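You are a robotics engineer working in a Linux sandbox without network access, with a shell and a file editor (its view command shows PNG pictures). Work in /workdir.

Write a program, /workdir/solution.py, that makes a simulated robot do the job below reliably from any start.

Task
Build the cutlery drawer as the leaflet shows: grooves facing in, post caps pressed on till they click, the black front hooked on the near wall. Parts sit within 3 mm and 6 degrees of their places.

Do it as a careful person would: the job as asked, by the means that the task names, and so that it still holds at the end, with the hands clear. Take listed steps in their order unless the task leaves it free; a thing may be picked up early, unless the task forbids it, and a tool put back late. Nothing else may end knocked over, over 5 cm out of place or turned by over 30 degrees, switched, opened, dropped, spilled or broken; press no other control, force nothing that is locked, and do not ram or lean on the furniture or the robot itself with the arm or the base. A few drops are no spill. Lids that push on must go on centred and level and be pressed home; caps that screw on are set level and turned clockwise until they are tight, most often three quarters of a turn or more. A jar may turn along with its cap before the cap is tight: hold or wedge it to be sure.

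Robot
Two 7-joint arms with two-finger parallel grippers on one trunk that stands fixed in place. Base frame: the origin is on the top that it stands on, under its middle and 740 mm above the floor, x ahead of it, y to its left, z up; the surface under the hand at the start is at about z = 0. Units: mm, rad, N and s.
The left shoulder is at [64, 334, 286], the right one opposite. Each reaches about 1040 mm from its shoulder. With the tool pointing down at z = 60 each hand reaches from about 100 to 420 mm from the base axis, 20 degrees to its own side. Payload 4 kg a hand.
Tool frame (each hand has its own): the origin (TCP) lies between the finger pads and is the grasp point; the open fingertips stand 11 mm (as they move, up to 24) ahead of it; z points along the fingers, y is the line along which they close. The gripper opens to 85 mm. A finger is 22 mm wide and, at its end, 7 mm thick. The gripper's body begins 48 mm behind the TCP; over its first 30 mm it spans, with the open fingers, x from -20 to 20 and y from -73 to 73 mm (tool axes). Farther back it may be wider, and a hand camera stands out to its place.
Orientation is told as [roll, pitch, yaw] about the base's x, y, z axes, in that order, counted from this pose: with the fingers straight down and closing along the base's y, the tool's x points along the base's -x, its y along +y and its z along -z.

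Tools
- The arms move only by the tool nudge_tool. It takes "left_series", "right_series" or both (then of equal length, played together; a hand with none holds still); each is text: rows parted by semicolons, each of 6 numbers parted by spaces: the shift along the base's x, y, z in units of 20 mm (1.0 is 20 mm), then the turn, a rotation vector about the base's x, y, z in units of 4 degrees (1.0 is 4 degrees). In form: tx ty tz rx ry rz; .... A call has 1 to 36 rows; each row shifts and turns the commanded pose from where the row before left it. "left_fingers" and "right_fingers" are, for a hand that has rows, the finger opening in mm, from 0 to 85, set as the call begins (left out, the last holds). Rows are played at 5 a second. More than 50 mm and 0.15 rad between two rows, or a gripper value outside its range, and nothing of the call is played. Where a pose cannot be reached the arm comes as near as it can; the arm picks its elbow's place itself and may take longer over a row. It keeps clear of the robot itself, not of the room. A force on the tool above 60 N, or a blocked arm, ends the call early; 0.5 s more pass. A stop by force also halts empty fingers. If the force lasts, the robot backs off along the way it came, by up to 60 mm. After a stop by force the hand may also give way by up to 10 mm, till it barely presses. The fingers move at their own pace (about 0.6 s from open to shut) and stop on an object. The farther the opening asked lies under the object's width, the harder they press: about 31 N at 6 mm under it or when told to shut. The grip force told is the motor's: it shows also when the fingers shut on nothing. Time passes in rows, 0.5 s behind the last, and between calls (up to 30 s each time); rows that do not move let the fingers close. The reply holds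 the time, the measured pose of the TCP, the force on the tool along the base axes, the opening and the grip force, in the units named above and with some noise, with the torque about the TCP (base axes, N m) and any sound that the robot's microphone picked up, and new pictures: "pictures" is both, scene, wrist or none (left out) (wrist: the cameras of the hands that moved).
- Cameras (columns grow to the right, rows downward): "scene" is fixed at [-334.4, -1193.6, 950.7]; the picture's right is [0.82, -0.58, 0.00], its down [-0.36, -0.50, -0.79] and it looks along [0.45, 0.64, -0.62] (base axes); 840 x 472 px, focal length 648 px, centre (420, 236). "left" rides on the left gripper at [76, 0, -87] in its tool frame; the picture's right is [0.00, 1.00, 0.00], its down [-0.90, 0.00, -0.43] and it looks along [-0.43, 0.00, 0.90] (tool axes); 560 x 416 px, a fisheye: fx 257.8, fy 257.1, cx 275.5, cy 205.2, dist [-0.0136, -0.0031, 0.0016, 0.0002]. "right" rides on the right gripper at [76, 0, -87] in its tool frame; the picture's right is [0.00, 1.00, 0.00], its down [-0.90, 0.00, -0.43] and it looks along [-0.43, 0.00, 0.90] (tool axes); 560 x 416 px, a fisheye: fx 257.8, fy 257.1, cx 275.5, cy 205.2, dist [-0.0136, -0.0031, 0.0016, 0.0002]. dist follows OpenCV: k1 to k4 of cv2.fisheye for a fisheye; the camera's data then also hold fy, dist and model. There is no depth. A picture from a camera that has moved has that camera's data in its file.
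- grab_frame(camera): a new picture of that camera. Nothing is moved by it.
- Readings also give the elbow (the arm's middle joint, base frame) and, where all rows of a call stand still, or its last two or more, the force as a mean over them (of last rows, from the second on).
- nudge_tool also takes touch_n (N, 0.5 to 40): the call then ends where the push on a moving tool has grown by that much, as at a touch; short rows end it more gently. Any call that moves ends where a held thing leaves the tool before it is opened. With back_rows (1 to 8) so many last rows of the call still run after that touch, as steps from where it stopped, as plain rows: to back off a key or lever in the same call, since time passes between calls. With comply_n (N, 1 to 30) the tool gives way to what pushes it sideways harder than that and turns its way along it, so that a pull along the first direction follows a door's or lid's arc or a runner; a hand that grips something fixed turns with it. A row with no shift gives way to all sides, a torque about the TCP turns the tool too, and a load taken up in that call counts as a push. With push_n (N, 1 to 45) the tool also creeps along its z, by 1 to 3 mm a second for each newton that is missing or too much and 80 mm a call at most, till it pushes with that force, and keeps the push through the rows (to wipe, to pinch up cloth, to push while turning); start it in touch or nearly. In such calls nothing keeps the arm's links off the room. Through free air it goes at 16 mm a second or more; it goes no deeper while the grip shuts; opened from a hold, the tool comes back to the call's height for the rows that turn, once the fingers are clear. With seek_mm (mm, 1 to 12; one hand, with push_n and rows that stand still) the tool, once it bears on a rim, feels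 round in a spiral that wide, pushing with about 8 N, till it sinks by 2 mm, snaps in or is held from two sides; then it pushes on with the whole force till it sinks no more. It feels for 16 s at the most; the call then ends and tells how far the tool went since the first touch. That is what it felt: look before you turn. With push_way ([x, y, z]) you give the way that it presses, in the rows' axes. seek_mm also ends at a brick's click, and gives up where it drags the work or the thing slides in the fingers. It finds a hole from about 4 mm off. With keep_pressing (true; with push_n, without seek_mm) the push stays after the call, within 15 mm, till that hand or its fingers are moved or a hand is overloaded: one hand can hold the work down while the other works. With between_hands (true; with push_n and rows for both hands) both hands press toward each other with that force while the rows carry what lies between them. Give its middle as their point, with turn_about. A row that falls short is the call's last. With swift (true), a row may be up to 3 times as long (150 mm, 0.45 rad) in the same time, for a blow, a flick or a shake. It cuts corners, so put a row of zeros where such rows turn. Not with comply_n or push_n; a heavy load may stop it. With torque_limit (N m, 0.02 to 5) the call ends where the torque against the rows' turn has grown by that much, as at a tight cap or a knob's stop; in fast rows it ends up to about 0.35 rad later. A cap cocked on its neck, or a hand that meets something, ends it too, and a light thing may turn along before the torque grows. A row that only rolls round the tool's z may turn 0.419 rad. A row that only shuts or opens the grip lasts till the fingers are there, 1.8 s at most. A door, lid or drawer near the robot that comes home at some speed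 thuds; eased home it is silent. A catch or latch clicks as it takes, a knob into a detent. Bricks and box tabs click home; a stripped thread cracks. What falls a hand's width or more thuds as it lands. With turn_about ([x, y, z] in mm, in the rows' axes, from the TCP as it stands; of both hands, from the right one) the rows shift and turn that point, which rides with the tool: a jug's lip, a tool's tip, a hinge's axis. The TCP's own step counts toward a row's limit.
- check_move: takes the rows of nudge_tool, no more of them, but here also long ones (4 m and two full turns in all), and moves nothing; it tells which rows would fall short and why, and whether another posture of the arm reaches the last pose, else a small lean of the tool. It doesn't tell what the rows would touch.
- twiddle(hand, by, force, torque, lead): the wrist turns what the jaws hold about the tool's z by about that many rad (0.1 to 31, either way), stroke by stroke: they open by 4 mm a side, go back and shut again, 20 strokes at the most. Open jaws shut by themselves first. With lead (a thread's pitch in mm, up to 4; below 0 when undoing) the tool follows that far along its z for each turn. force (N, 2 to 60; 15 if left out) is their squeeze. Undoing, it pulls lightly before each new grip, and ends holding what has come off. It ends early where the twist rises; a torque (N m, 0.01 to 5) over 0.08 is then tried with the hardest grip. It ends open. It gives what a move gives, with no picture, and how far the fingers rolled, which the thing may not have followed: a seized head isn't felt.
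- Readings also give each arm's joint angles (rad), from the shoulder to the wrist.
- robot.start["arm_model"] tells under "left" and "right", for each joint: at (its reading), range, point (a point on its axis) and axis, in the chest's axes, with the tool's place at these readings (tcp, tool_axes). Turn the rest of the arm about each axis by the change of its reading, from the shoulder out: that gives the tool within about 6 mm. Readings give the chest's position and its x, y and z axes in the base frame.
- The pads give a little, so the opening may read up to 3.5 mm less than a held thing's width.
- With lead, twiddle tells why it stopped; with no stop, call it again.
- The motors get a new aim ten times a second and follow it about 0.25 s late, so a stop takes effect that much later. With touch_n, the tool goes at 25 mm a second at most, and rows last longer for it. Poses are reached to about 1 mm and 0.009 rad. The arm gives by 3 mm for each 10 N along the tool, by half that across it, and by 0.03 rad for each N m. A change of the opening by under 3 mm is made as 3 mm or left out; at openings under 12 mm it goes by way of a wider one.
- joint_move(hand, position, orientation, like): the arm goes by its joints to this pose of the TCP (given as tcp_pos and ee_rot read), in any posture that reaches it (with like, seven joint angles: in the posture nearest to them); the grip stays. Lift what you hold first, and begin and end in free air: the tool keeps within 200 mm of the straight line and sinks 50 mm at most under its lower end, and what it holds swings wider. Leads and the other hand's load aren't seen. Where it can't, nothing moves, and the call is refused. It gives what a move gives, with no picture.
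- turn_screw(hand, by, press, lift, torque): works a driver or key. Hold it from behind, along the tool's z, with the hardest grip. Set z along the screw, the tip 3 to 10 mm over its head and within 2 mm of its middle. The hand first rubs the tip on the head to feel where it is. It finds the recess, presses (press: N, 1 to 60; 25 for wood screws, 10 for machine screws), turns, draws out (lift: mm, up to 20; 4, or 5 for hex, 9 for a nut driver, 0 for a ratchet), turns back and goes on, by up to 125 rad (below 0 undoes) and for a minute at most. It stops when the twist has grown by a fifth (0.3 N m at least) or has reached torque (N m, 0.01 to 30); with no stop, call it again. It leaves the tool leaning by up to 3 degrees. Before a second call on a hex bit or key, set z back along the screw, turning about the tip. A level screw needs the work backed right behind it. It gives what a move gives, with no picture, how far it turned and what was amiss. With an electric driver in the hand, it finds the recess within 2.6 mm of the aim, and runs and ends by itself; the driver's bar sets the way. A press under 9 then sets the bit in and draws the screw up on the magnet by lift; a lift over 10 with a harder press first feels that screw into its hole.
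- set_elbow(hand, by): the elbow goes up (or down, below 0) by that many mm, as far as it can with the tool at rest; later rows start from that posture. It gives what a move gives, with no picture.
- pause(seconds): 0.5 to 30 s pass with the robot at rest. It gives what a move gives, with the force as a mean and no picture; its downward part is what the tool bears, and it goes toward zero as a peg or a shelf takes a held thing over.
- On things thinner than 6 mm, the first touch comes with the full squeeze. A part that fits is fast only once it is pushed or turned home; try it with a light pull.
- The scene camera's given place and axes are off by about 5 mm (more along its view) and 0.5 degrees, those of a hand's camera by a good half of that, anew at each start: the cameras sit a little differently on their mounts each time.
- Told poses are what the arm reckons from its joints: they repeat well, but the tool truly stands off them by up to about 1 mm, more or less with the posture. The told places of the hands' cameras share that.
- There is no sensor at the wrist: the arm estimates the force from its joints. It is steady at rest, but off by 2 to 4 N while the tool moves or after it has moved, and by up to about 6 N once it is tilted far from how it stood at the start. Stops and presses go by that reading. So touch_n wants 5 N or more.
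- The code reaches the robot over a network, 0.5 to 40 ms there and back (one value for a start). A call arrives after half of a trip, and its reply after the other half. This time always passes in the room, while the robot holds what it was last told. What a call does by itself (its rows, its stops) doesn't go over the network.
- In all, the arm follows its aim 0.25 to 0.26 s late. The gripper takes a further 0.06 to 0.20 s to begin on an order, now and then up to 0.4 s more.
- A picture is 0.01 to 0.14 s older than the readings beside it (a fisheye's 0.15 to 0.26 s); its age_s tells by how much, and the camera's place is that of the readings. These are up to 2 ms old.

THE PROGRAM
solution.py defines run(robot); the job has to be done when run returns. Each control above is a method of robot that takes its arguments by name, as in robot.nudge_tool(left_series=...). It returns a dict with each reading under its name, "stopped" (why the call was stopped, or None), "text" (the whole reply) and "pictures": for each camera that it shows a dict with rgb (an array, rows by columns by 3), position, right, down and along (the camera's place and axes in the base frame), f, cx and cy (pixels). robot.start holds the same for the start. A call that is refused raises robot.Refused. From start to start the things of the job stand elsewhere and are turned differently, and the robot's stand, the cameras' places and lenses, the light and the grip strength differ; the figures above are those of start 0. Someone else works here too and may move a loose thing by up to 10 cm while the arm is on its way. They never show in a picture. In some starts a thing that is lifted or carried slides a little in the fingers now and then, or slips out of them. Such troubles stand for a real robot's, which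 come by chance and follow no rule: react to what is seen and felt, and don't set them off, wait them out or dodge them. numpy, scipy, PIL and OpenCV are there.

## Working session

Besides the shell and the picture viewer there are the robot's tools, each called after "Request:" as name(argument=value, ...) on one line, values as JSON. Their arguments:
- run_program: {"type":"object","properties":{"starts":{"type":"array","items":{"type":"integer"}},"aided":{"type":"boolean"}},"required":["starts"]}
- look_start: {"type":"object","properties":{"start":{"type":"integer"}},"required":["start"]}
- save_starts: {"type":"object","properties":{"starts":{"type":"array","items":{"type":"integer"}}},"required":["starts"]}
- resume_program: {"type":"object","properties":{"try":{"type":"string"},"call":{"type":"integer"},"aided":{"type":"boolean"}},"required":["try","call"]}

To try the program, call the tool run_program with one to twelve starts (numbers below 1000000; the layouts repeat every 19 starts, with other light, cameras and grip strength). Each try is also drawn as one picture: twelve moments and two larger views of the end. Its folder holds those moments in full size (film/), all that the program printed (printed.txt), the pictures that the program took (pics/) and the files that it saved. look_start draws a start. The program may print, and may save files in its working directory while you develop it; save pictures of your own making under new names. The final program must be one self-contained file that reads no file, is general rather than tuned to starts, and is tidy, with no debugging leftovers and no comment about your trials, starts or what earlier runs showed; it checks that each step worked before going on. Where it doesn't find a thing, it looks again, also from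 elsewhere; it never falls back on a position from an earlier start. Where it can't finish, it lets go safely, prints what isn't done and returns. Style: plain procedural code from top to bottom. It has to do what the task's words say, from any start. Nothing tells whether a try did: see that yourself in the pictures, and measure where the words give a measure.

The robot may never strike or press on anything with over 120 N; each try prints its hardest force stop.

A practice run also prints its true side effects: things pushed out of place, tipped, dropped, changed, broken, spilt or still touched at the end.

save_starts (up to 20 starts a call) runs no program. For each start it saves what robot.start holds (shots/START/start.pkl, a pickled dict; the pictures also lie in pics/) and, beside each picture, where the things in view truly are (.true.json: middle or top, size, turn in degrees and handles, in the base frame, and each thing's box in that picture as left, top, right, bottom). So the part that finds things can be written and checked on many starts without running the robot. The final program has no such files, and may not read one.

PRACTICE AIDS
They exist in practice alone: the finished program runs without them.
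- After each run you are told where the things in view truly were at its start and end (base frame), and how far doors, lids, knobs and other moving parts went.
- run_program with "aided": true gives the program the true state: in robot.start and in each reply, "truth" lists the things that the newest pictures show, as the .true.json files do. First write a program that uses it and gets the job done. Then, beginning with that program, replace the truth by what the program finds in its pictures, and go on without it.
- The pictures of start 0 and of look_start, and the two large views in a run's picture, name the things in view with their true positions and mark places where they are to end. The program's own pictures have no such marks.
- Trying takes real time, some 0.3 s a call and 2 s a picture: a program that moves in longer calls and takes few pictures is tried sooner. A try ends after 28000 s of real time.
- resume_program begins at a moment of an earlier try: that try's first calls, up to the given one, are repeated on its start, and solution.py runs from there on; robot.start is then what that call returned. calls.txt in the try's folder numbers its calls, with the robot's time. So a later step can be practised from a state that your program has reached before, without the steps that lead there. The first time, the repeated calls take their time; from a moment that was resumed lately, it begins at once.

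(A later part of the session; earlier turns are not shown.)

View /workdir/dev/o.png

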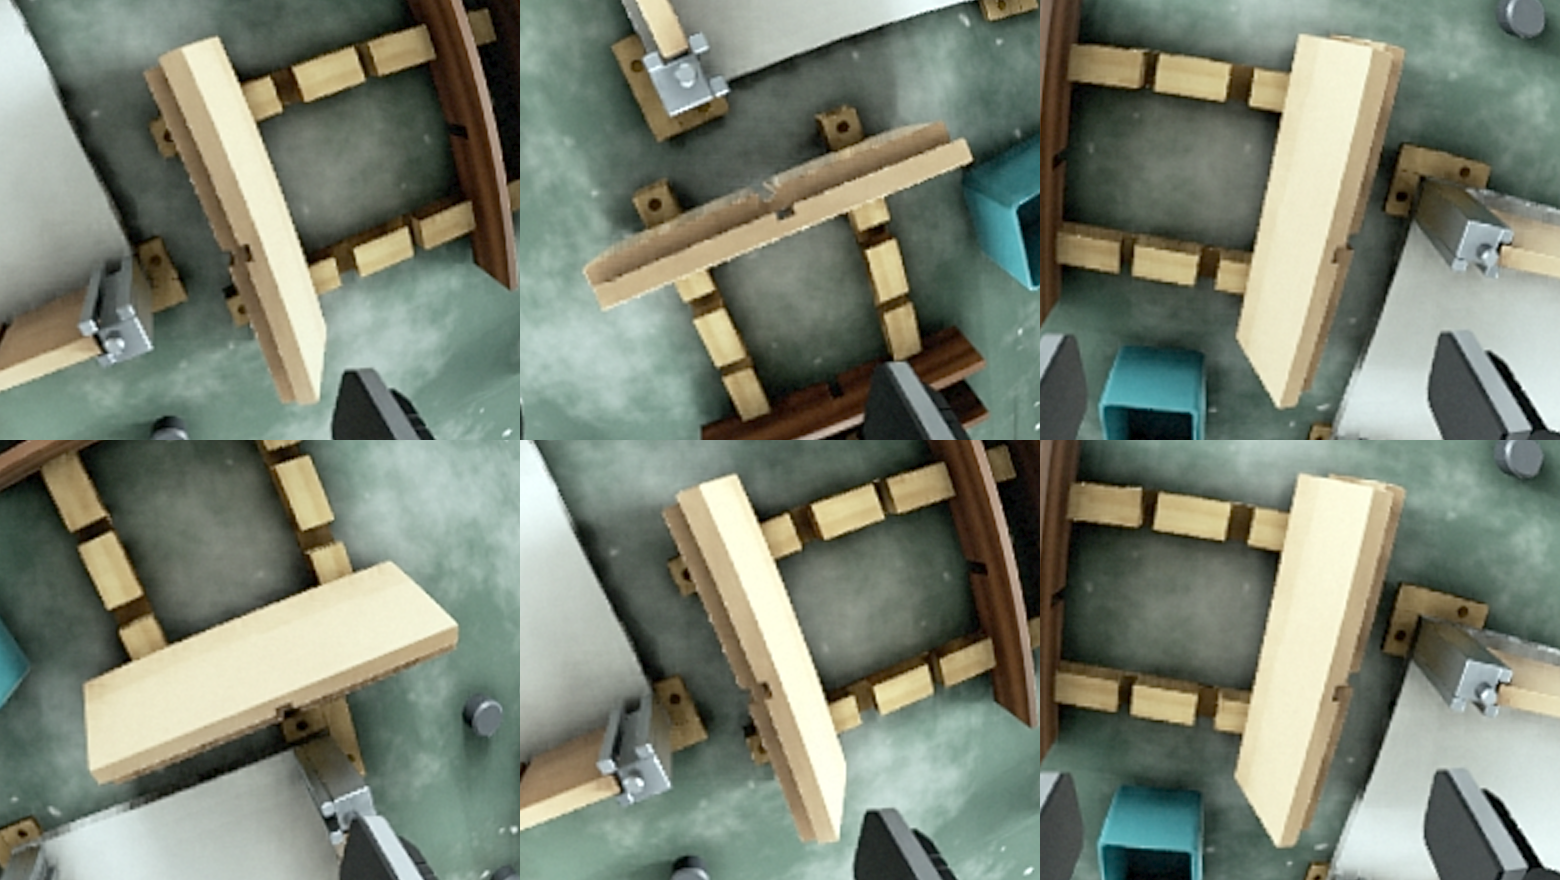

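```bash
cd /workdir; ls; wc -l src/*.py; cat src/60_fallen.py
```

```text
__pycache__
dev
log.txt
mk.sh
mk_final.sh
pics
runs
shots
solution.py
src
src_012
src_014
src_015
src_016
src_019
src_020
src_022
src_023
src_024
src_025
start0
tab.py
   229 src/10_shapes.py
   174 src/20_vision.py
   181 src/30_search.py
   328 src/40_arms.py
   586 src/50_steps.py
   477 src/60_fallen.py
   103 src/70_run.py
  2078 total


# ---------------------------------------------------------------- finding a part that has fallen

SHADES = {  # the further tints of a part's shaded sides
    "pale": ["shaded pale"], "brown": ["shaded brown", "deep brown"], "teal": ["shaded teal", "deep teal"],
    "black": ["dark"], "grey": []}
LIKELY, SURE = 0.87, 0.96  # scores of a fit
TELLTALES = {  # lines and patches that look uneven only if the part lies the way round that is supposed
    LONG_DIVIDER: [(x - 9, x + 9, y, y, 33, 33) for x in GROOVES for y in (-3.3, 3.3)],
    CROSS_DIVIDER: [(-9, 9, y, y, 7, 11) for y in (-3.3, 3.3)],
    BIN: [(-35, 35, -23, 23, 56.3, 56.3)],
    CAP: [(-6, 6, -6, 6, -0.3, -0.3)],
    FRONT: [(-20, 20, -35.3, -35.3, 28, 52)] + [(x - 25, x + 25, 30.3, 30.3, 58, 58) for x in (-105, 105)]}


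def unexplained(view, form):
    """How much each pixel has the form's colour, and whether it counts: not on the hand or on a known thing."""
    clear = np.zeros(view.rgb.shape[:2], np.uint8)
    cv2.circle(clear[2:-2], (clear.shape[1] // 2, clear.shape[0] // 2), clear.shape[1] // 2 - 12, 1, -1)
    things = [(other.bulk[int(other is BOTTOM):], at) for other, at in scenery() if form is not BIN or other is BIN]
    things += [([(-48, 48, -48, 48, 0, 150)], pose(*foot)) for foot in robot_feet()]
    for boxes, at in things + [(view.outline, view.tool)]:
        for box in boxes:
            pixels = project(view, apply(at, box_points([box + np.tile((-1.5, 1.5), 3)], 25)))
            cv2.fillConvexPoly(clear, cv2.convexHull(pixels.round().astype(np.int32)), 0)
    tints = [likeness(view, tint) for tint in [form.colour] + SHADES[form.colour]]
    colour = np.max(tints, 0)
    if form is BIN:  # its inside may be too dark to have a colour
        rim = np.maximum(*tints[:2]) > 0.3
        colour = np.maximum(colour, binary_fill_holes(rim) * np.float32(0.7))
    return np.dstack([colour * clear, clear])


def colour_fit(form, maps, turns, middles):
    """For poses, as rotations and middles: how much more of the form's colour lies within its outline than round it."""
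    half = form.size / 2 - 1.5 * (form is CAP) * np.array([1, 1, 0])
    edges = shape("", "", form.size, [np.c_[-half, half].ravel()], 30.0).edges
    within = np.random.default_rng(0).uniform(-1, 1, (48, 3)) * half
    points = np.vstack([within, edges[:, 0] + 3 * (edges[:, 2] + edges[:, 3])])
    points = np.einsum("nij,pj->npi", turns, points) + middles[:, None]
    inner, outer = np.array([0.3, 1]) * 6 * len(maps), np.array([0.3, 1]) * 2 * len(maps)
    for view, image in maps:
        eye = np.einsum("nji,nj->ni", turns, view.camera[:3, 3] - middles)
        facing = np.einsum("pkj,npj->npk", edges[:, 2:], eye[:, None] - edges[:, 0]) > 0
        values = sample(image, project(view, points))
        inner = inner + values[:, :48].sum(1)
        outer = outer + (values[:, 48:] * (facing[..., :1] != facing[..., 1:])).sum(1)
    sunk = np.maximum(np.abs(turns[:, 2]) @ half - middles[:, 2] - 1, 0)
    return inner[:, 0] / inner[:, 1] - outer[:, 0] / outer[:, 1] - 0.03 * sunk


def hot_spots(form, maps, centre, reach, avoid):
    """Points over the workplace near a centre that have the form's colour in all views, unlike their surroundings."""
    count = int(3 * np.prod(reach)) + 30000
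    cloud = centre * (1, 1, 0) + np.random.default_rng(0).uniform((-1, -1, 0), (1, 1, 1), (count, 3)) * (*reach, 110)
    cloud = cloud[inside(WORKPLACE, apply(np.linalg.inv(cell.drawer), cloud), 20)]
    for place in avoid:
        cloud = cloud[np.linalg.norm(cloud[:, :2] - place[:2], axis=1) > 40 + form.size[0] / 2]
    if not len(cloud):
        raise Lost("the %s is not on its part of the bench" % form.name)
    heat = np.zeros(len(cloud))
    for view, image in maps:
        colour = image[..., 0] + 0.3 * (1 - image[..., 1])
        heat += sample(colour - cv2.GaussianBlur(colour, (0, 0), form.size[2] / 2), project(view, cloud))
    return cloud[np.argsort(-heat)[:1000]]


def colour_maps(form, views):
    return [(view, unexplained(view, form)) for view in views]


def likely_poses(form, maps, centre, reach, avoid=(), level=False):
    """The poses, turned anyhow or lying level, in which a part near the centre best explains the views' colours."""
    chance, half = np.random.default_rng(0), form.size / 2
    middles = np.tile(hot_spots(form, maps, centre, reach, avoid), (5, 1))
    angles = Rotation.random(len(middles), random_state=0).as_euler("xyz")
    if level:
        angles[:, :2] = np.round(angles[:, :2] / (np.pi / 2)) * np.pi / 2
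    turns = Rotation.from_euler("xyz", angles).as_matrix()
    best = np.argsort(-colour_fit(form, maps, turns, middles))[:48]
    turns, middles = turns[best], middles[best]
    levers = np.hypot(np.roll(half, 1), np.roll(half, 2))
    for step, size in enumerate(np.geomspace(min(14, half[0] / 2), 0.4, 24)):
        moves = chance.normal(0, size, (len(middles), 30, 6)) * (chance.random((len(middles), 30, 6)) < 0.5)
        moves[:, 0] = 0
        moves[:, :10, 0] *= half[0] / half[2]  # a long part may be far out along its length
        moves[..., 3:] *= (np.abs(turns[:, None, 2]) if level else 1) / levers
        tried = turns[:, None] @ Rotation.from_rotvec(moves[..., 3:].reshape(-1, 3)).as_matrix().reshape(-1, 30, 3, 3)
        places = middles[:, None] + np.einsum("nij,nkj->nki", turns, moves[..., :3])
        scores = colour_fit(form, maps, tried.reshape(-1, 3, 3), places.reshape(-1, 3)).reshape(-1, 30)
        kept = np.argsort(-scores.max(1))[:max(6, 48 - 4 * step)]
        turns, middles = (values[kept, scores[kept].argmax(1)] for values in (tried, places))
    poses = np.tile(np.eye(4), (len(turns), 1, 1))
    poses[:, :3, :3], poses[:, :3, 3] = turns, middles
    trace("colour", np.round(np.sort(scores.max(1))[::-1][:6], 2), np.round(middles[0]), np.round(np.arcsin(turns[0][2].clip(-1, 1)) / DEG))
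    return [Part(form, at @ pose(z=-half[2]), score) for at, score in zip(poses, scores[kept].max(1))]


def middle_of(part):
    return apply(part.at, (0, 0, part.form.size[2] / 2))


def turned_over(form, at, rx=0.0, ry=0.0, rz=0.0):
    """The pose turned about the part's middle."""
    return at @ pose(0, 0, form.size[2] / 2, rx, ry, rz) @ pose(z=-form.size[2] / 2)


def lookalikes(form, at):
    """The poses in which the form has the same outline."""
    if form is BIN:
        return [turned_over(form, at, rx=k * np.pi / 2) for k in range(4)]
    return [at] + [turned_over(form, at, *np.pi * axis) for axis in np.eye(3)[:1 if form is CAP else 3]]


def lowest(form, at):
    points = form.edges[:, 0] if form is CAP else box_points(form.bulk, 300)
    return apply(at, points)[:, 2].min()


def levelled(form, at):
    """The pose set level where it nearly is, and not under the bench."""
    up, half = at[2, :3], form.size / 2
    flat = unit(up * (np.abs(up) * np.hypot(half, half[np.abs(up).argmax()]) > 3))
    at = turned_over(form, at, *np.cross(flat, up))
    return raised(at, max(0, -lowest(form, at)))


def unevenness(form, at, views):
    """How uneven the form's telltales look in this pose: above 0 if it is the right way round."""
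    found = []
    for view, box in itertools.product(views, TELLTALES.get(form, ())):
        points = apply(at, box_points([box], 2))
        points = points[visible(view, points, scenery() + [(form, at)])]
        if len(points) > 15:
            shades = np.log(sample(view.rgb, project(view, points)) / cell.white[view.hand] + 0.05)
            found.append(min(shades.std(0).mean(), 0.3) - 0.1)
    return sum(found) / (len(found) + 1)


def fit_anyhow(form, at, maps):
    """Fits a part's edges to the views, however it lies. Returns it, with how well it fits as its score."""
    views, others, half = [view for view, _ in maps], scenery(), form.size / 2
    spread = np.r_[2, 2, 2, 2 / np.hypot(np.roll(half, 1), np.roll(half, 2))]
    spread[3:] *= (3, 3, 0) if form is CAP else 1

    def placed(values):
        return at @ pose(*values[:3]) @ turned_over(form, np.eye(4), *values[3:])

    values, _, found = settle(lambda v: [(view, form, placed(v), others) for view in views], np.zeros(6), spread,
                              (10, 6, 3, 2) if form is BIN else (5, 3, 2))
    part = Part(form, placed(values))
    points = apply(part.at, box_points(form.boxes, 8))
    sunk = sum(inside(other.boxes, apply(np.linalg.inv(place), points), -2.5).mean() for other, place in others)
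    colour = colour_fit(form, maps, part.at[None, :3, :3], middle_of(part)[None])[0]
    part.score = found.sum() / (len(found) + 10) + colour / 2 + 0.03 * min(lowest(form, part.at) + 2, 0) - 3 * sunk
    trace("fit", np.round(middle_of(part)), np.round(np.arcsin(part.at[2, :3]) / DEG), round(found.mean(), 2), len(found), colour, unevenness(form, part.at, views), sunk, lowest(form, part.at), part.score)
    return part


def look_round(centre, radius, height, angles):
    """Views of a place from round about, with the camera on the far side of the hand."""
    hand, turns = nearest_hand(centre), np.arange(-2, 3) * 0.6
    return look_about([(hand, apply(pose(*centre, rz=angle), (radius, 0, 0)), height, angle + turns)
                       for angle in angles])


def pin_down(form, views, middle, up):
    """The part that lies anyhow near a point, fitted to close views by its colour and then by its edges.
    Where the views do not tell which way round it is, its z is taken to be nearest to up."""
    def best_of(poses):
        return max((fit_anyhow(form, at, maps) for at in poses), key=lambda part: part.score)

    maps, poses = colour_maps(form, views), []
    for level in (False, True):
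        rough = likely_poses(form, maps, middle, 20 + form.size[[0, 0]] / 3, level=level)
        poses += [find.at for find in rough[:2 if form is BIN else 5] if find.score > rough[0].score - 0.1]
    if form is CAP:
        rests = [pose()] + [pose(rz=k * np.pi / 4) @ pose(ry=np.pi / 2) for k in range(4)]
        poses += [pose(*middle_of(rough[0])) @ rest @ pose(z=-form.size[2] / 2) for rest in rests]
    part = best_of([same for at in poses for same in (lookalikes(form, at) if form is BIN else [at])])
    if form in RAILS:  # colours tell least how a board is rolled about its long edges
        part = best_of([part.at @ pose(z=edge, rx=roll * DEG) @ pose(z=-edge)
                        for edge in (0, form.size[2]) for roll in range(-30, 31, 10)])
    part = max((fit_anyhow(form, at, maps) for at in lookalikes(form, part.at)),
               key=lambda way: way.score + 2 * unevenness(form, way.at, views) + 0.06 * way.at[:3, 2] @ up)
    trace("located", form.name, np.round(middle_of(part), 1), np.round(np.arcsin(part.at[2, :3]) / DEG), part.score, rough[0].score)
    return part


def places_to_look(lost):
    """Where a lost part was seen last, if it was, and then the places round there that have its colour."""
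    middle, tried = middle_of(lost), []
    if lost.score:
        yield middle
    maps = colour_maps(lost.form, look_round(middle, 60, 250, np.arange(4) * np.pi / 2))
    for _ in range(3):
        tried.append(middle_of(likely_poses(lost.form, maps, middle, (230, 230), tried)[0]))
        yield tried[-1]


def locate(lost):
    """Finds a part that may lie anyhow near where it was last known."""
    form, finds = lost.form, []
    radius = 55 if form in (CAP, BIN) else 25 + form.size[0] / 8
    for middle in places_to_look(lost):
        for _ in range(2):
            angles = np.arange(1, 8, 2) * np.pi / 4 + len(finds) * np.pi / 6
            views = look_round(middle, radius, 125 + middle[2] / 2 + form.size[0] / 6, angles)
            finds.append(pin_down(form, views, middle, lost.at[:3, 2]))
            centred, middle = np.linalg.norm((middle_of(finds[-1]) - middle)[:2]) < radius, middle_of(finds[-1])
            if finds[-1].score > SURE and centred:
                break
        if max(find.score for find in finds) > SURE:
            break
    part = max(finds, key=lambda part: part.score)
    if part.score < LIKELY:
        raise Lost("the %s is not found where it was lost" % form.name)
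    if form.cuts and part.at[2, 2] < 0:  # a wall is the same either way up
        part.at = turned_over(form, part.at, ry=np.pi)
    return Part(form, levelled(form, part.at), part.score)


# ---------------------------------------------------------------- standing a fallen part up

def pinch_planes(form):
    """Planes between opposite faces that the fingers can pinch: the pose of each, its half sizes and the width."""
    length, thickness, height = form.size
    planes = [(pose(z=height / 2), length / 2, height / 2, thickness),
              (pose(z=height / 2, rx=np.pi / 2), length / 2, thickness / 2, height)]
    if form is CAP:
        planes[:1] = [(pose(z=height / 2, rz=turn * DEG), 4, height / 2, thickness) for turn in range(0, 180, 15)]
    if form is FRONT:  # or by its handle
        planes.append((pose(0, -30, 40, rx=np.pi / 2), 40, 5, 10))
    if form is BIN:  # or lengthwise, or by one of its walls
        planes.append((pose(z=height / 2, rz=np.pi / 2), thickness / 2, height / 2, length))
        planes += [(pose(0, side * 26.4, height / 2), length / 2, height / 2, 2.2) for side in (-1, 1)]
        planes += [(pose(side * 38.4, 0, height / 2, rz=np.pi / 2), thickness / 2, height / 2, 2.2) for side in (-1, 1)]
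    return planes


@cache
def pinches(form):
    """All grips that leave the hand clear of the part itself: cost, the tool's pose in the part's frame and width."""
    found, own, angles = [], [(form, np.eye(4))], np.arange(0, 360, 15) * DEG
    for plane, half_x, half_z, width in pinch_planes(form):
        offsets = (0, -28, 28, -45, 45) if half_x > 60 else (0, -18, 18) if half_x > 30 else (0, -5, 5)
        points = hand_points(min(85, width + 18))
        for offset, angle, depth, side in itertools.product(offsets, angles, (22, 15, 8.5, 5), (0, np.pi)):
            out = min(half_x / (abs(np.sin(angle)) + 1e-9), half_z / (abs(np.cos(angle)) + 1e-9))
            tips = plane @ pose(offset, ry=angle) @ pose(z=out - depth, rz=side)
            lever = abs(apply(tips, (0, 0, depth / 2))[0])
            grip = tips @ DOWN @ pose(z=-finger_lead(width))
            if lever < 50 and depth < 2 * out + 12 and has_room(grip, points, own, 0.5, -np.inf):
                found.append(((22 - depth) / 8 + lever / 18 + max(0, width - 67) / 4 + 2 * (width < 3), grip, width))
    return sorted(found, key=lambda pinch: pinch[0])


def has_room(tool, points, things, margin=2.0, bench=-3.0):
    """Whether the points of a hand that comes along its own axis to this pose clear the bench and the things."""
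    points = np.concatenate([apply(tool @ pose(z=-back), points) for back in (0, 6, 17, 30, 45)])
    return points[:, 2].min() > bench and not any(
        inside(form.bulk, apply(np.linalg.inv(at), points[points[:, 2] < 130]), margin).any()
        for form, at in things if np.linalg.norm(at[:2, 3] - tool[:2, 3]) < 350)


def slant(tool):
    """The cost of holding the tool at a slant, and infinite where that is too flat."""
    lean = lean_of(tool @ DOWN)
    return (lean / (35 * DEG)) ** 2 if lean < 64 * DEG else np.inf


def accessible(plan, at):
    """Whether the hand has the reach and the room to come to a part in this pose, and to lift it."""
    tool, points, things = at @ plan.grip, hand_points(plan.wide), scenery(plan.part)
    start = backed(tool, 45)
    stops = tool, start, raised(tool, 125), raised(start, 80)
    return (has_room(tool, points, things) and not bumps(start, points, things + [(plan.form, at)])
            and all(np.isfinite(easy(plan.hand, stop, points)) for stop in stops))


def takes(part, to_stand=False):
    """The plans by which a hand can take a part as it lies, the best first."""
    plans, hull = [], hand_points(45)[::11]
    for (cost, grip, width), hand in itertools.product(pinches(part.form), HANDS):
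        tool = part.at @ grip
        cost += slant(tool) + (slant(grip) if to_stand else 0)
        if cost < np.inf:
            cost += easy(hand, tool, hull) + 3 * sum(alike(tool, other) for other in cell.shunned)
            plans.append(SimpleNamespace(cost=cost, part=part, form=part.form, hand=hand, grip=grip, width=width,
                                         wide=min(85, width + 18)))
    for plan in cheapest_first(plans):
        can_shut = has_room(part.at @ plan.grip, hand_points(plan.width), scenery(part), 0.0, -0.7)
        if can_shut and accessible(plan, part.at):
            yield plan


def gap_between(first, second):
    """How far two parts are apart, seen from above."""
    clouds = [apply(part.at, box_points(part.form.bulk[:1], 25))[:, :2] for part in (first, second)]
    return cKDTree(clouds[0]).query(clouds[1])[0].min()


def free_places(form, rest):
    """Poses, each with a cost, in which the form could be set down in this attitude: in a rack or on the bare bench."""
    taken = cKDTree(np.concatenate([apply(at, box_points(hull_of(other.bulk), 12))[:, :2] for other, at in scenery()]))
    rest, found = raised(rest, -lowest(form, rest)), []
    footprint = apply(rest, box_points(form.bulk, 20))
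    for x, y, yaw in itertools.product(range(-280, 81, 45), range(-520, 456, 65), range(0, 360, 30)):
        local = pose(x, y, rz=yaw * DEG)
        place = cell.drawer @ local
        room = min(50, taken.query(apply(place, footprint)[:, :2], distance_upper_bound=50)[0].min())
        reach = min(np.linalg.norm(place[:2, 3] - shoulder[:2]) for shoulder in cell.shoulder.values())
        if room > 18 and inside(WORKPLACE, apply(local, footprint)).all():
            found.append((2 + (50 - room) / 15 + abs(reach - 400) / 80, place @ rest))
    for slot in cell.slots:
        empty = not any(overlaps(slot, part.form, part.at) for part in cell.loose)
        if empty and slot.form is form and lean_of(rest) < DEG:
            found += [(0, slot.at), (0, slot.at @ HALF_TURN)]
    return [(cost, at) for cost, at in found if all(gap_between(Part(form, at), part) > 70 for part in cell.astray)]


def laden_points(plan, width):
    """A few points of the hand at this opening, then of the part in it."""
    own = apply(np.linalg.inv(plan.grip), box_points(plan.form.bulk, 40))
    return np.concatenate([hand_points(width)[::11], own])


def place_for(plan, places, usable):
    """The easiest of the places to which the plan's hand can bring the part and that is usable afterwards, or None."""
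    hull = laden_points(plan, plan.wide)
    costs = [cost + easy(plan.hand, at @ plan.grip, hull) + np.linalg.norm((at - plan.part.at)[:2, 3]) / 600
             for cost, at in places]
    fitting = (places[k][1] for k in np.argsort(costs) if costs[k] < np.inf and accessible(plan, places[k][1]))
    return next((at for at in itertools.islice(fitting, 6) if usable(Part(plan.form, at))), None)


def meeting_pose(giver, taker):
    """A pose of the part in mid-air at which both hands can have their grips on it, or None."""
    left, right = sorted((giver, taker), key=lambda plan: plan.hand)
    up, across = -unit(left.grip[:3, 2] + right.grip[:3, 2]), unit(right.grip[:3, 2] - left.grip[:3, 2])
    frame = pose(*(left.grip[:3, 3] + right.grip[:3, 3]) / 2)
    frame[:3, :3] = np.c_[np.cross(across, up), across, up]
    hull = laden_points(giver, 85)
    poses = [pose(x, y, z, rz=yaw * DEG) @ pose(ry=pitch * DEG) @ np.linalg.inv(frame) for x, y, z, yaw, pitch
             in itertools.product((300, 360, 240), (0, -90, 90), (180, 240), (0, -25, 25), (0, -20))]
    costs = [sum(easy(plan.hand, backed(at @ plan.grip, by), hull if plan is giver and not by else hull[:60])
                 for plan in (giver, taker) for by in (0, 110))
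             + (np.inf if lowest(giver.form, at) < 115 else at[2, 3] / 200) for at in poses]
    return poses[np.argmin(costs)] if np.isfinite(min(costs)) else None


def takers(giver):
    """The plans by which the other hand can take the part over, from above its top, the best first."""
    form, other = giver.form, HANDS[giver.hand == "left"]
    first = cKDTree(np.concatenate([apply(giver.grip, hand_points(width)) for width in (giver.width, giver.wide)]))
    for cost, grip, width in pinches(form):
        if cost < 3.5 and grip[2, 2] < -0.8 and -0.45 < grip[:3, 2] @ giver.grip[:3, 2] < 0.35 and width < 70:
            if all(apart(first, apply(backed(grip, by), hand_points(width + 30)), 14) for by in (0, 30)):
                yield SimpleNamespace(part=giver.part, form=form, hand=other, grip=grip, width=width, wide=width + 30)


def can_be_fitted(part):
    return any(plan_grip(part, seat) for seat in free_seats(part.form))


def plan_standing(part, plans=None):
    """The plan, with its target, by which one hand stands the part up, or None."""
    for plan in itertools.islice(plans or takes(part, to_stand=True), 6):
        plan.target = place_for(plan, free_places(part.form, np.eye(4)), can_be_fitted)
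        if plan.target is not None:
            return plan
    return None


def plan_upright(part):
    """Plans for one hand, or for one and then the other, that stand the part up, or None."""
    direct = plan_standing(part)
    if direct:
        return [direct]
    for giver in itertools.islice(takes(part), 0 if part.form is CAP else 25):
        for taker in itertools.islice(takers(giver), 4):
            giver.target = meeting_pose(giver, taker)
            if giver.target is not None and plan_standing(part, [taker]):
                return [giver, taker]
    return None


def rests(part, upside_down=False):
    """The plans that can lay the part on its side, or on its top, each with that attitude."""
    for plan, sign in itertools.product(itertools.islice(takes(part), 400), (1, -1)):
        across, along = plan.grip[:3, 1], plan.grip[:3, 2]
        side = np.cross((0, 0, 1), across) if abs(across[2]) < 0.1 else np.eye(3)[np.abs(along).argmax()]
        up, rest = sign * (np.eye(3)[2] if upside_down else side), np.eye(4)
        rest[:3, :3] = np.cross(across, up), across, up
        steady = upside_down or part.form in (BIN, CAP) or (part.form in BOARDS and abs(up[1]) > 0.5)
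        if steady and up[2] < 0.5 and abs(up @ across) < 0.1 and -up @ along > np.cos(50 * DEG):
            yield plan, rest


def plan_rescue(part):
    """Plans that stand the part up, or else lay it better for that, or None."""
    plans = plan_upright(part)
    if plans:
        return plans
    for upside_down, usable in ((False, plan_upright), (True, lambda laid: plan_upright(laid) or any(rests(laid)))):
        for plan, rest in itertools.islice(rests(part, upside_down), 8):
            plan.target = place_for(plan, free_places(part.form, rest), usable)
            if plan.target is not None:
                return [plan]
    return None


def overhangs(other, part):
    points = apply(between(other.at, part.at), box_points(part.form.boxes, 5))
    return inside(other.form.bulk - (0, 0, 0, 0, 100, 0), points, -2).any()


def plan_clearing(part):
    """The plan that moves the nearest neighbour of a fallen part out of the way."""
    for other in sorted(cell.loose, key=lambda other: gap_between(other, part) - 50 * overhangs(other, part)):
        plan = gap_between(other, part) < 70 and plan_standing(other)
        if plan:
            return [plan]
    raise Trouble("no hand can stand the fallen %s up" % part.form.name)


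def lift_fallen(load):
    hand, tool = load.hand, load.part.at @ load.grip
    cell.shunned.append(tool)  # should this fail, another grip is tried
    travel(hand, backed(tool, 45), fingers=load.wide)
    if not reach_in(load):
        raise Trouble("the fingers met something on their way to the fallen %s" % load.form.name)
    close_on(load)
    ease_up(load, load.origin[2, 3] + 25, 12, (45, 0))
    carry(load, steps(cell.aim[hand], raised(tool, 110), 25))


def hand_over(giver, taker):
    """Passes the load from one hand to the other in mid-air."""
    transport(giver, giver.target)
    taker.part = Part(giver.form, measured(giver.hand) @ giver.held)
    travel(taker.hand, backed(taker.part.at @ taker.grip, 80), fingers=taker.wide, alone=False)
    if reach_in(taker):
        close_on(taker)
    cell.load, free = (taker, giver) if cell.load is taker and holds(taker) else (giver, taker)
    let_go(free, 90)
    park(free.hand, alone=False)
    if free is taker:
        raise Trouble("the other hand did not get hold of the %s" % giver.form.name)
    taker.origin = taker.target


def retrieve():
    """Finds the part that last went astray. If it neither stands nor is home in its seat, it is stood up."""
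    lost = cell.astray.pop()
    for seat in free_seats(CAP) if lost.form is CAP else ():
        if np.linalg.norm(between(cell.drawer @ seat, lost.at)[:2, 3]) < 40 and cap_is_home(seat):
            cell.built.append((CAP, seat))
            return
    part = locate(lost)
    form, upright, at = part.form, lean_of(part.at) < 5 * DEG, between(cell.drawer, part.at)
    seats = [seat for seat in free_seats(form) if upright and np.linalg.norm(seat[:3, 3] - at[:3, 3]) < 3]
    if seats and (form is not CAP or cap_is_home(seats[0])):
        cell.built.append((form, seats[0]))
    elif upright and abs(part.at[2, 3] - footing(part)) < 3.5 and can_be_fitted(part):
        cell.loose.append(Part(form, pose(*part.at[:3, 3], rz=heading(part.at))))
    else:
        plans = not any(overhangs(other, part) for other in cell.loose) and plan_rescue(part)
        cell.astray.append(part)
        plans = plans or plan_clearing(part)
        for plan in plans: trace("rescue", plan.form.name, plan.hand, plan.width, np.round(unpose(plan.grip), 2), np.round(unpose(plan.target), 2))
        lift_fallen(plans[0])
        if plans[1:]:
            hand_over(*plans)
        set_down(plans[-1], plans[-1].target)
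        cell.astray.append(Part(plans[-1].form, plans[-1].target, 1.0))
```

```bash
cd /workdir; cat src/70_run.py; cat mk.sh mk_final.sh
```

```text
# ---------------------------------------------------------------- the whole job

def put_aside(load):
    """Sets the load down at a free place away from where it was taken."""
    rest = pose(*-load.origin[:3, 3]) @ load.origin
    places = [(cost, at) for cost, at in free_places(load.form, rest)
              if np.linalg.norm((at - load.origin)[:2, 3]) > 100]
    at = place_for(load, places, lambda part: True)
    if at is None:
        raise Trouble("there is no place to put the %s down" % load.form.name)
    set_down(load, at)
    cell.astray.append(Part(load.form, at, 1.0))


def free_hands():
    """Puts down what is held, or notes where it was lost, and lifts both hands clear."""
    load = cell.load
    for put_down in (put_back, put_back, put_aside):
        if cell.load and holds(load):
            with suppress(Trouble):
                put_down(load)
    if cell.load and holds(load):
        raise Trouble("the %s cannot be put down" % load.form.name)
    if cell.load:
        cell.astray.append(Part(load.form, measured(load.hand) @ load.held))
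        trace("LOST", np.round(middle_of(cell.astray[-1])))
        let_go(load)
    for hand in HANDS:
        if measured(hand)[2, 3] < 130:
            glide(hand, at_height(measured(hand), 130), 12)
            anchor(hand)


def recover(form, trouble, attempt):
    """After a step that did not work out: frees the hands, and finds and stands up what has gone astray."""
    free_hands()
    if isinstance(trouble, Lost):
        maps = colour_maps(form, search_bench(attempt))
        find = likely_poses(form, maps, cell.drawer[:3, 3] - (100, 0, 0), (250, 600), cell.searched)[0]
        if find.score > 0.42 or len(in_stock(form)) < len(free_seats(form)):
            cell.astray.append(find)
            cell.searched.append(middle_of(find))
    for _ in range(8):
        if cell.astray:
            retrieve()
    if cell.astray:
        raise Trouble("the %s cannot be stood up" % cell.astray[-1].form.name)


def fit_part(form):
    """Fits one part of this form, trying again where a step fails."""
    trouble, count = None, len(free_seats(form))
    for attempt in range(12):
        try:
            recover(form, trouble, attempt)
            if len(free_seats(form)) < count:  # it was found in its seat
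                return
            load = approach(form)
            pick_up(load)
            goal = take_aim(load)
            if not (press_on(load, goal) if form is CAP else lower(load, goal, 1 + 0.15 * min(attempt, 4))):
                raise Trouble("the %s does not go into its place" % form.name)
            let_go(load, 0, 40)
            if not seated(load.hand, form, load.seat):
                cell.astray.append(Part(form, goal, 1.0))
                raise Trouble("the %s is not seen in its place" % form.name)
            cell.built.append((form, load.seat))
            return
        except Trouble as error:
            trace("TROUBLE", error)
            print("Setback:", error)
            trouble = error
    raise trouble


def finish():
    """Lets go of what is held, takes both hands clear and tells what is not built in."""
    try:
        free_hands()
    except Trouble as trouble:
        print("Not done:", trouble)
    for hand in HANDS:
        try:
            park(hand)
        except Trouble as trouble:
            print("Not done:", trouble)
    missing = [form.name for form in SEATS for _ in free_seats(form)]
    print("Not built in: " + ", ".join(missing) if missing else "The drawer is built.")


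def run(robot):
    try:
        wake(robot)
        survey()
        for form in SEATS:
            while free_seats(form):
                fit_part(form)
    except Trouble as trouble:
        print("Not done:", trouble)
    finally:
        finish()
#!/bin/bash
cd /workdir; cat src/[1-9]*.py dev/rec.py "$@" > solution.py; python -m pyflakes solution.py 2>/dev/null || python -m py_compile solution.py
#!/bin/bash
cd /workdir; cat src/[1-9]*.py | grep -v -E '^\s*(for plan in plans: )?trace\(' > ${1:-solution.py}; python -m pyflakes ${1:-solution.py} 2>/dev/null || python -m py_compile ${1:-solution.py}
```

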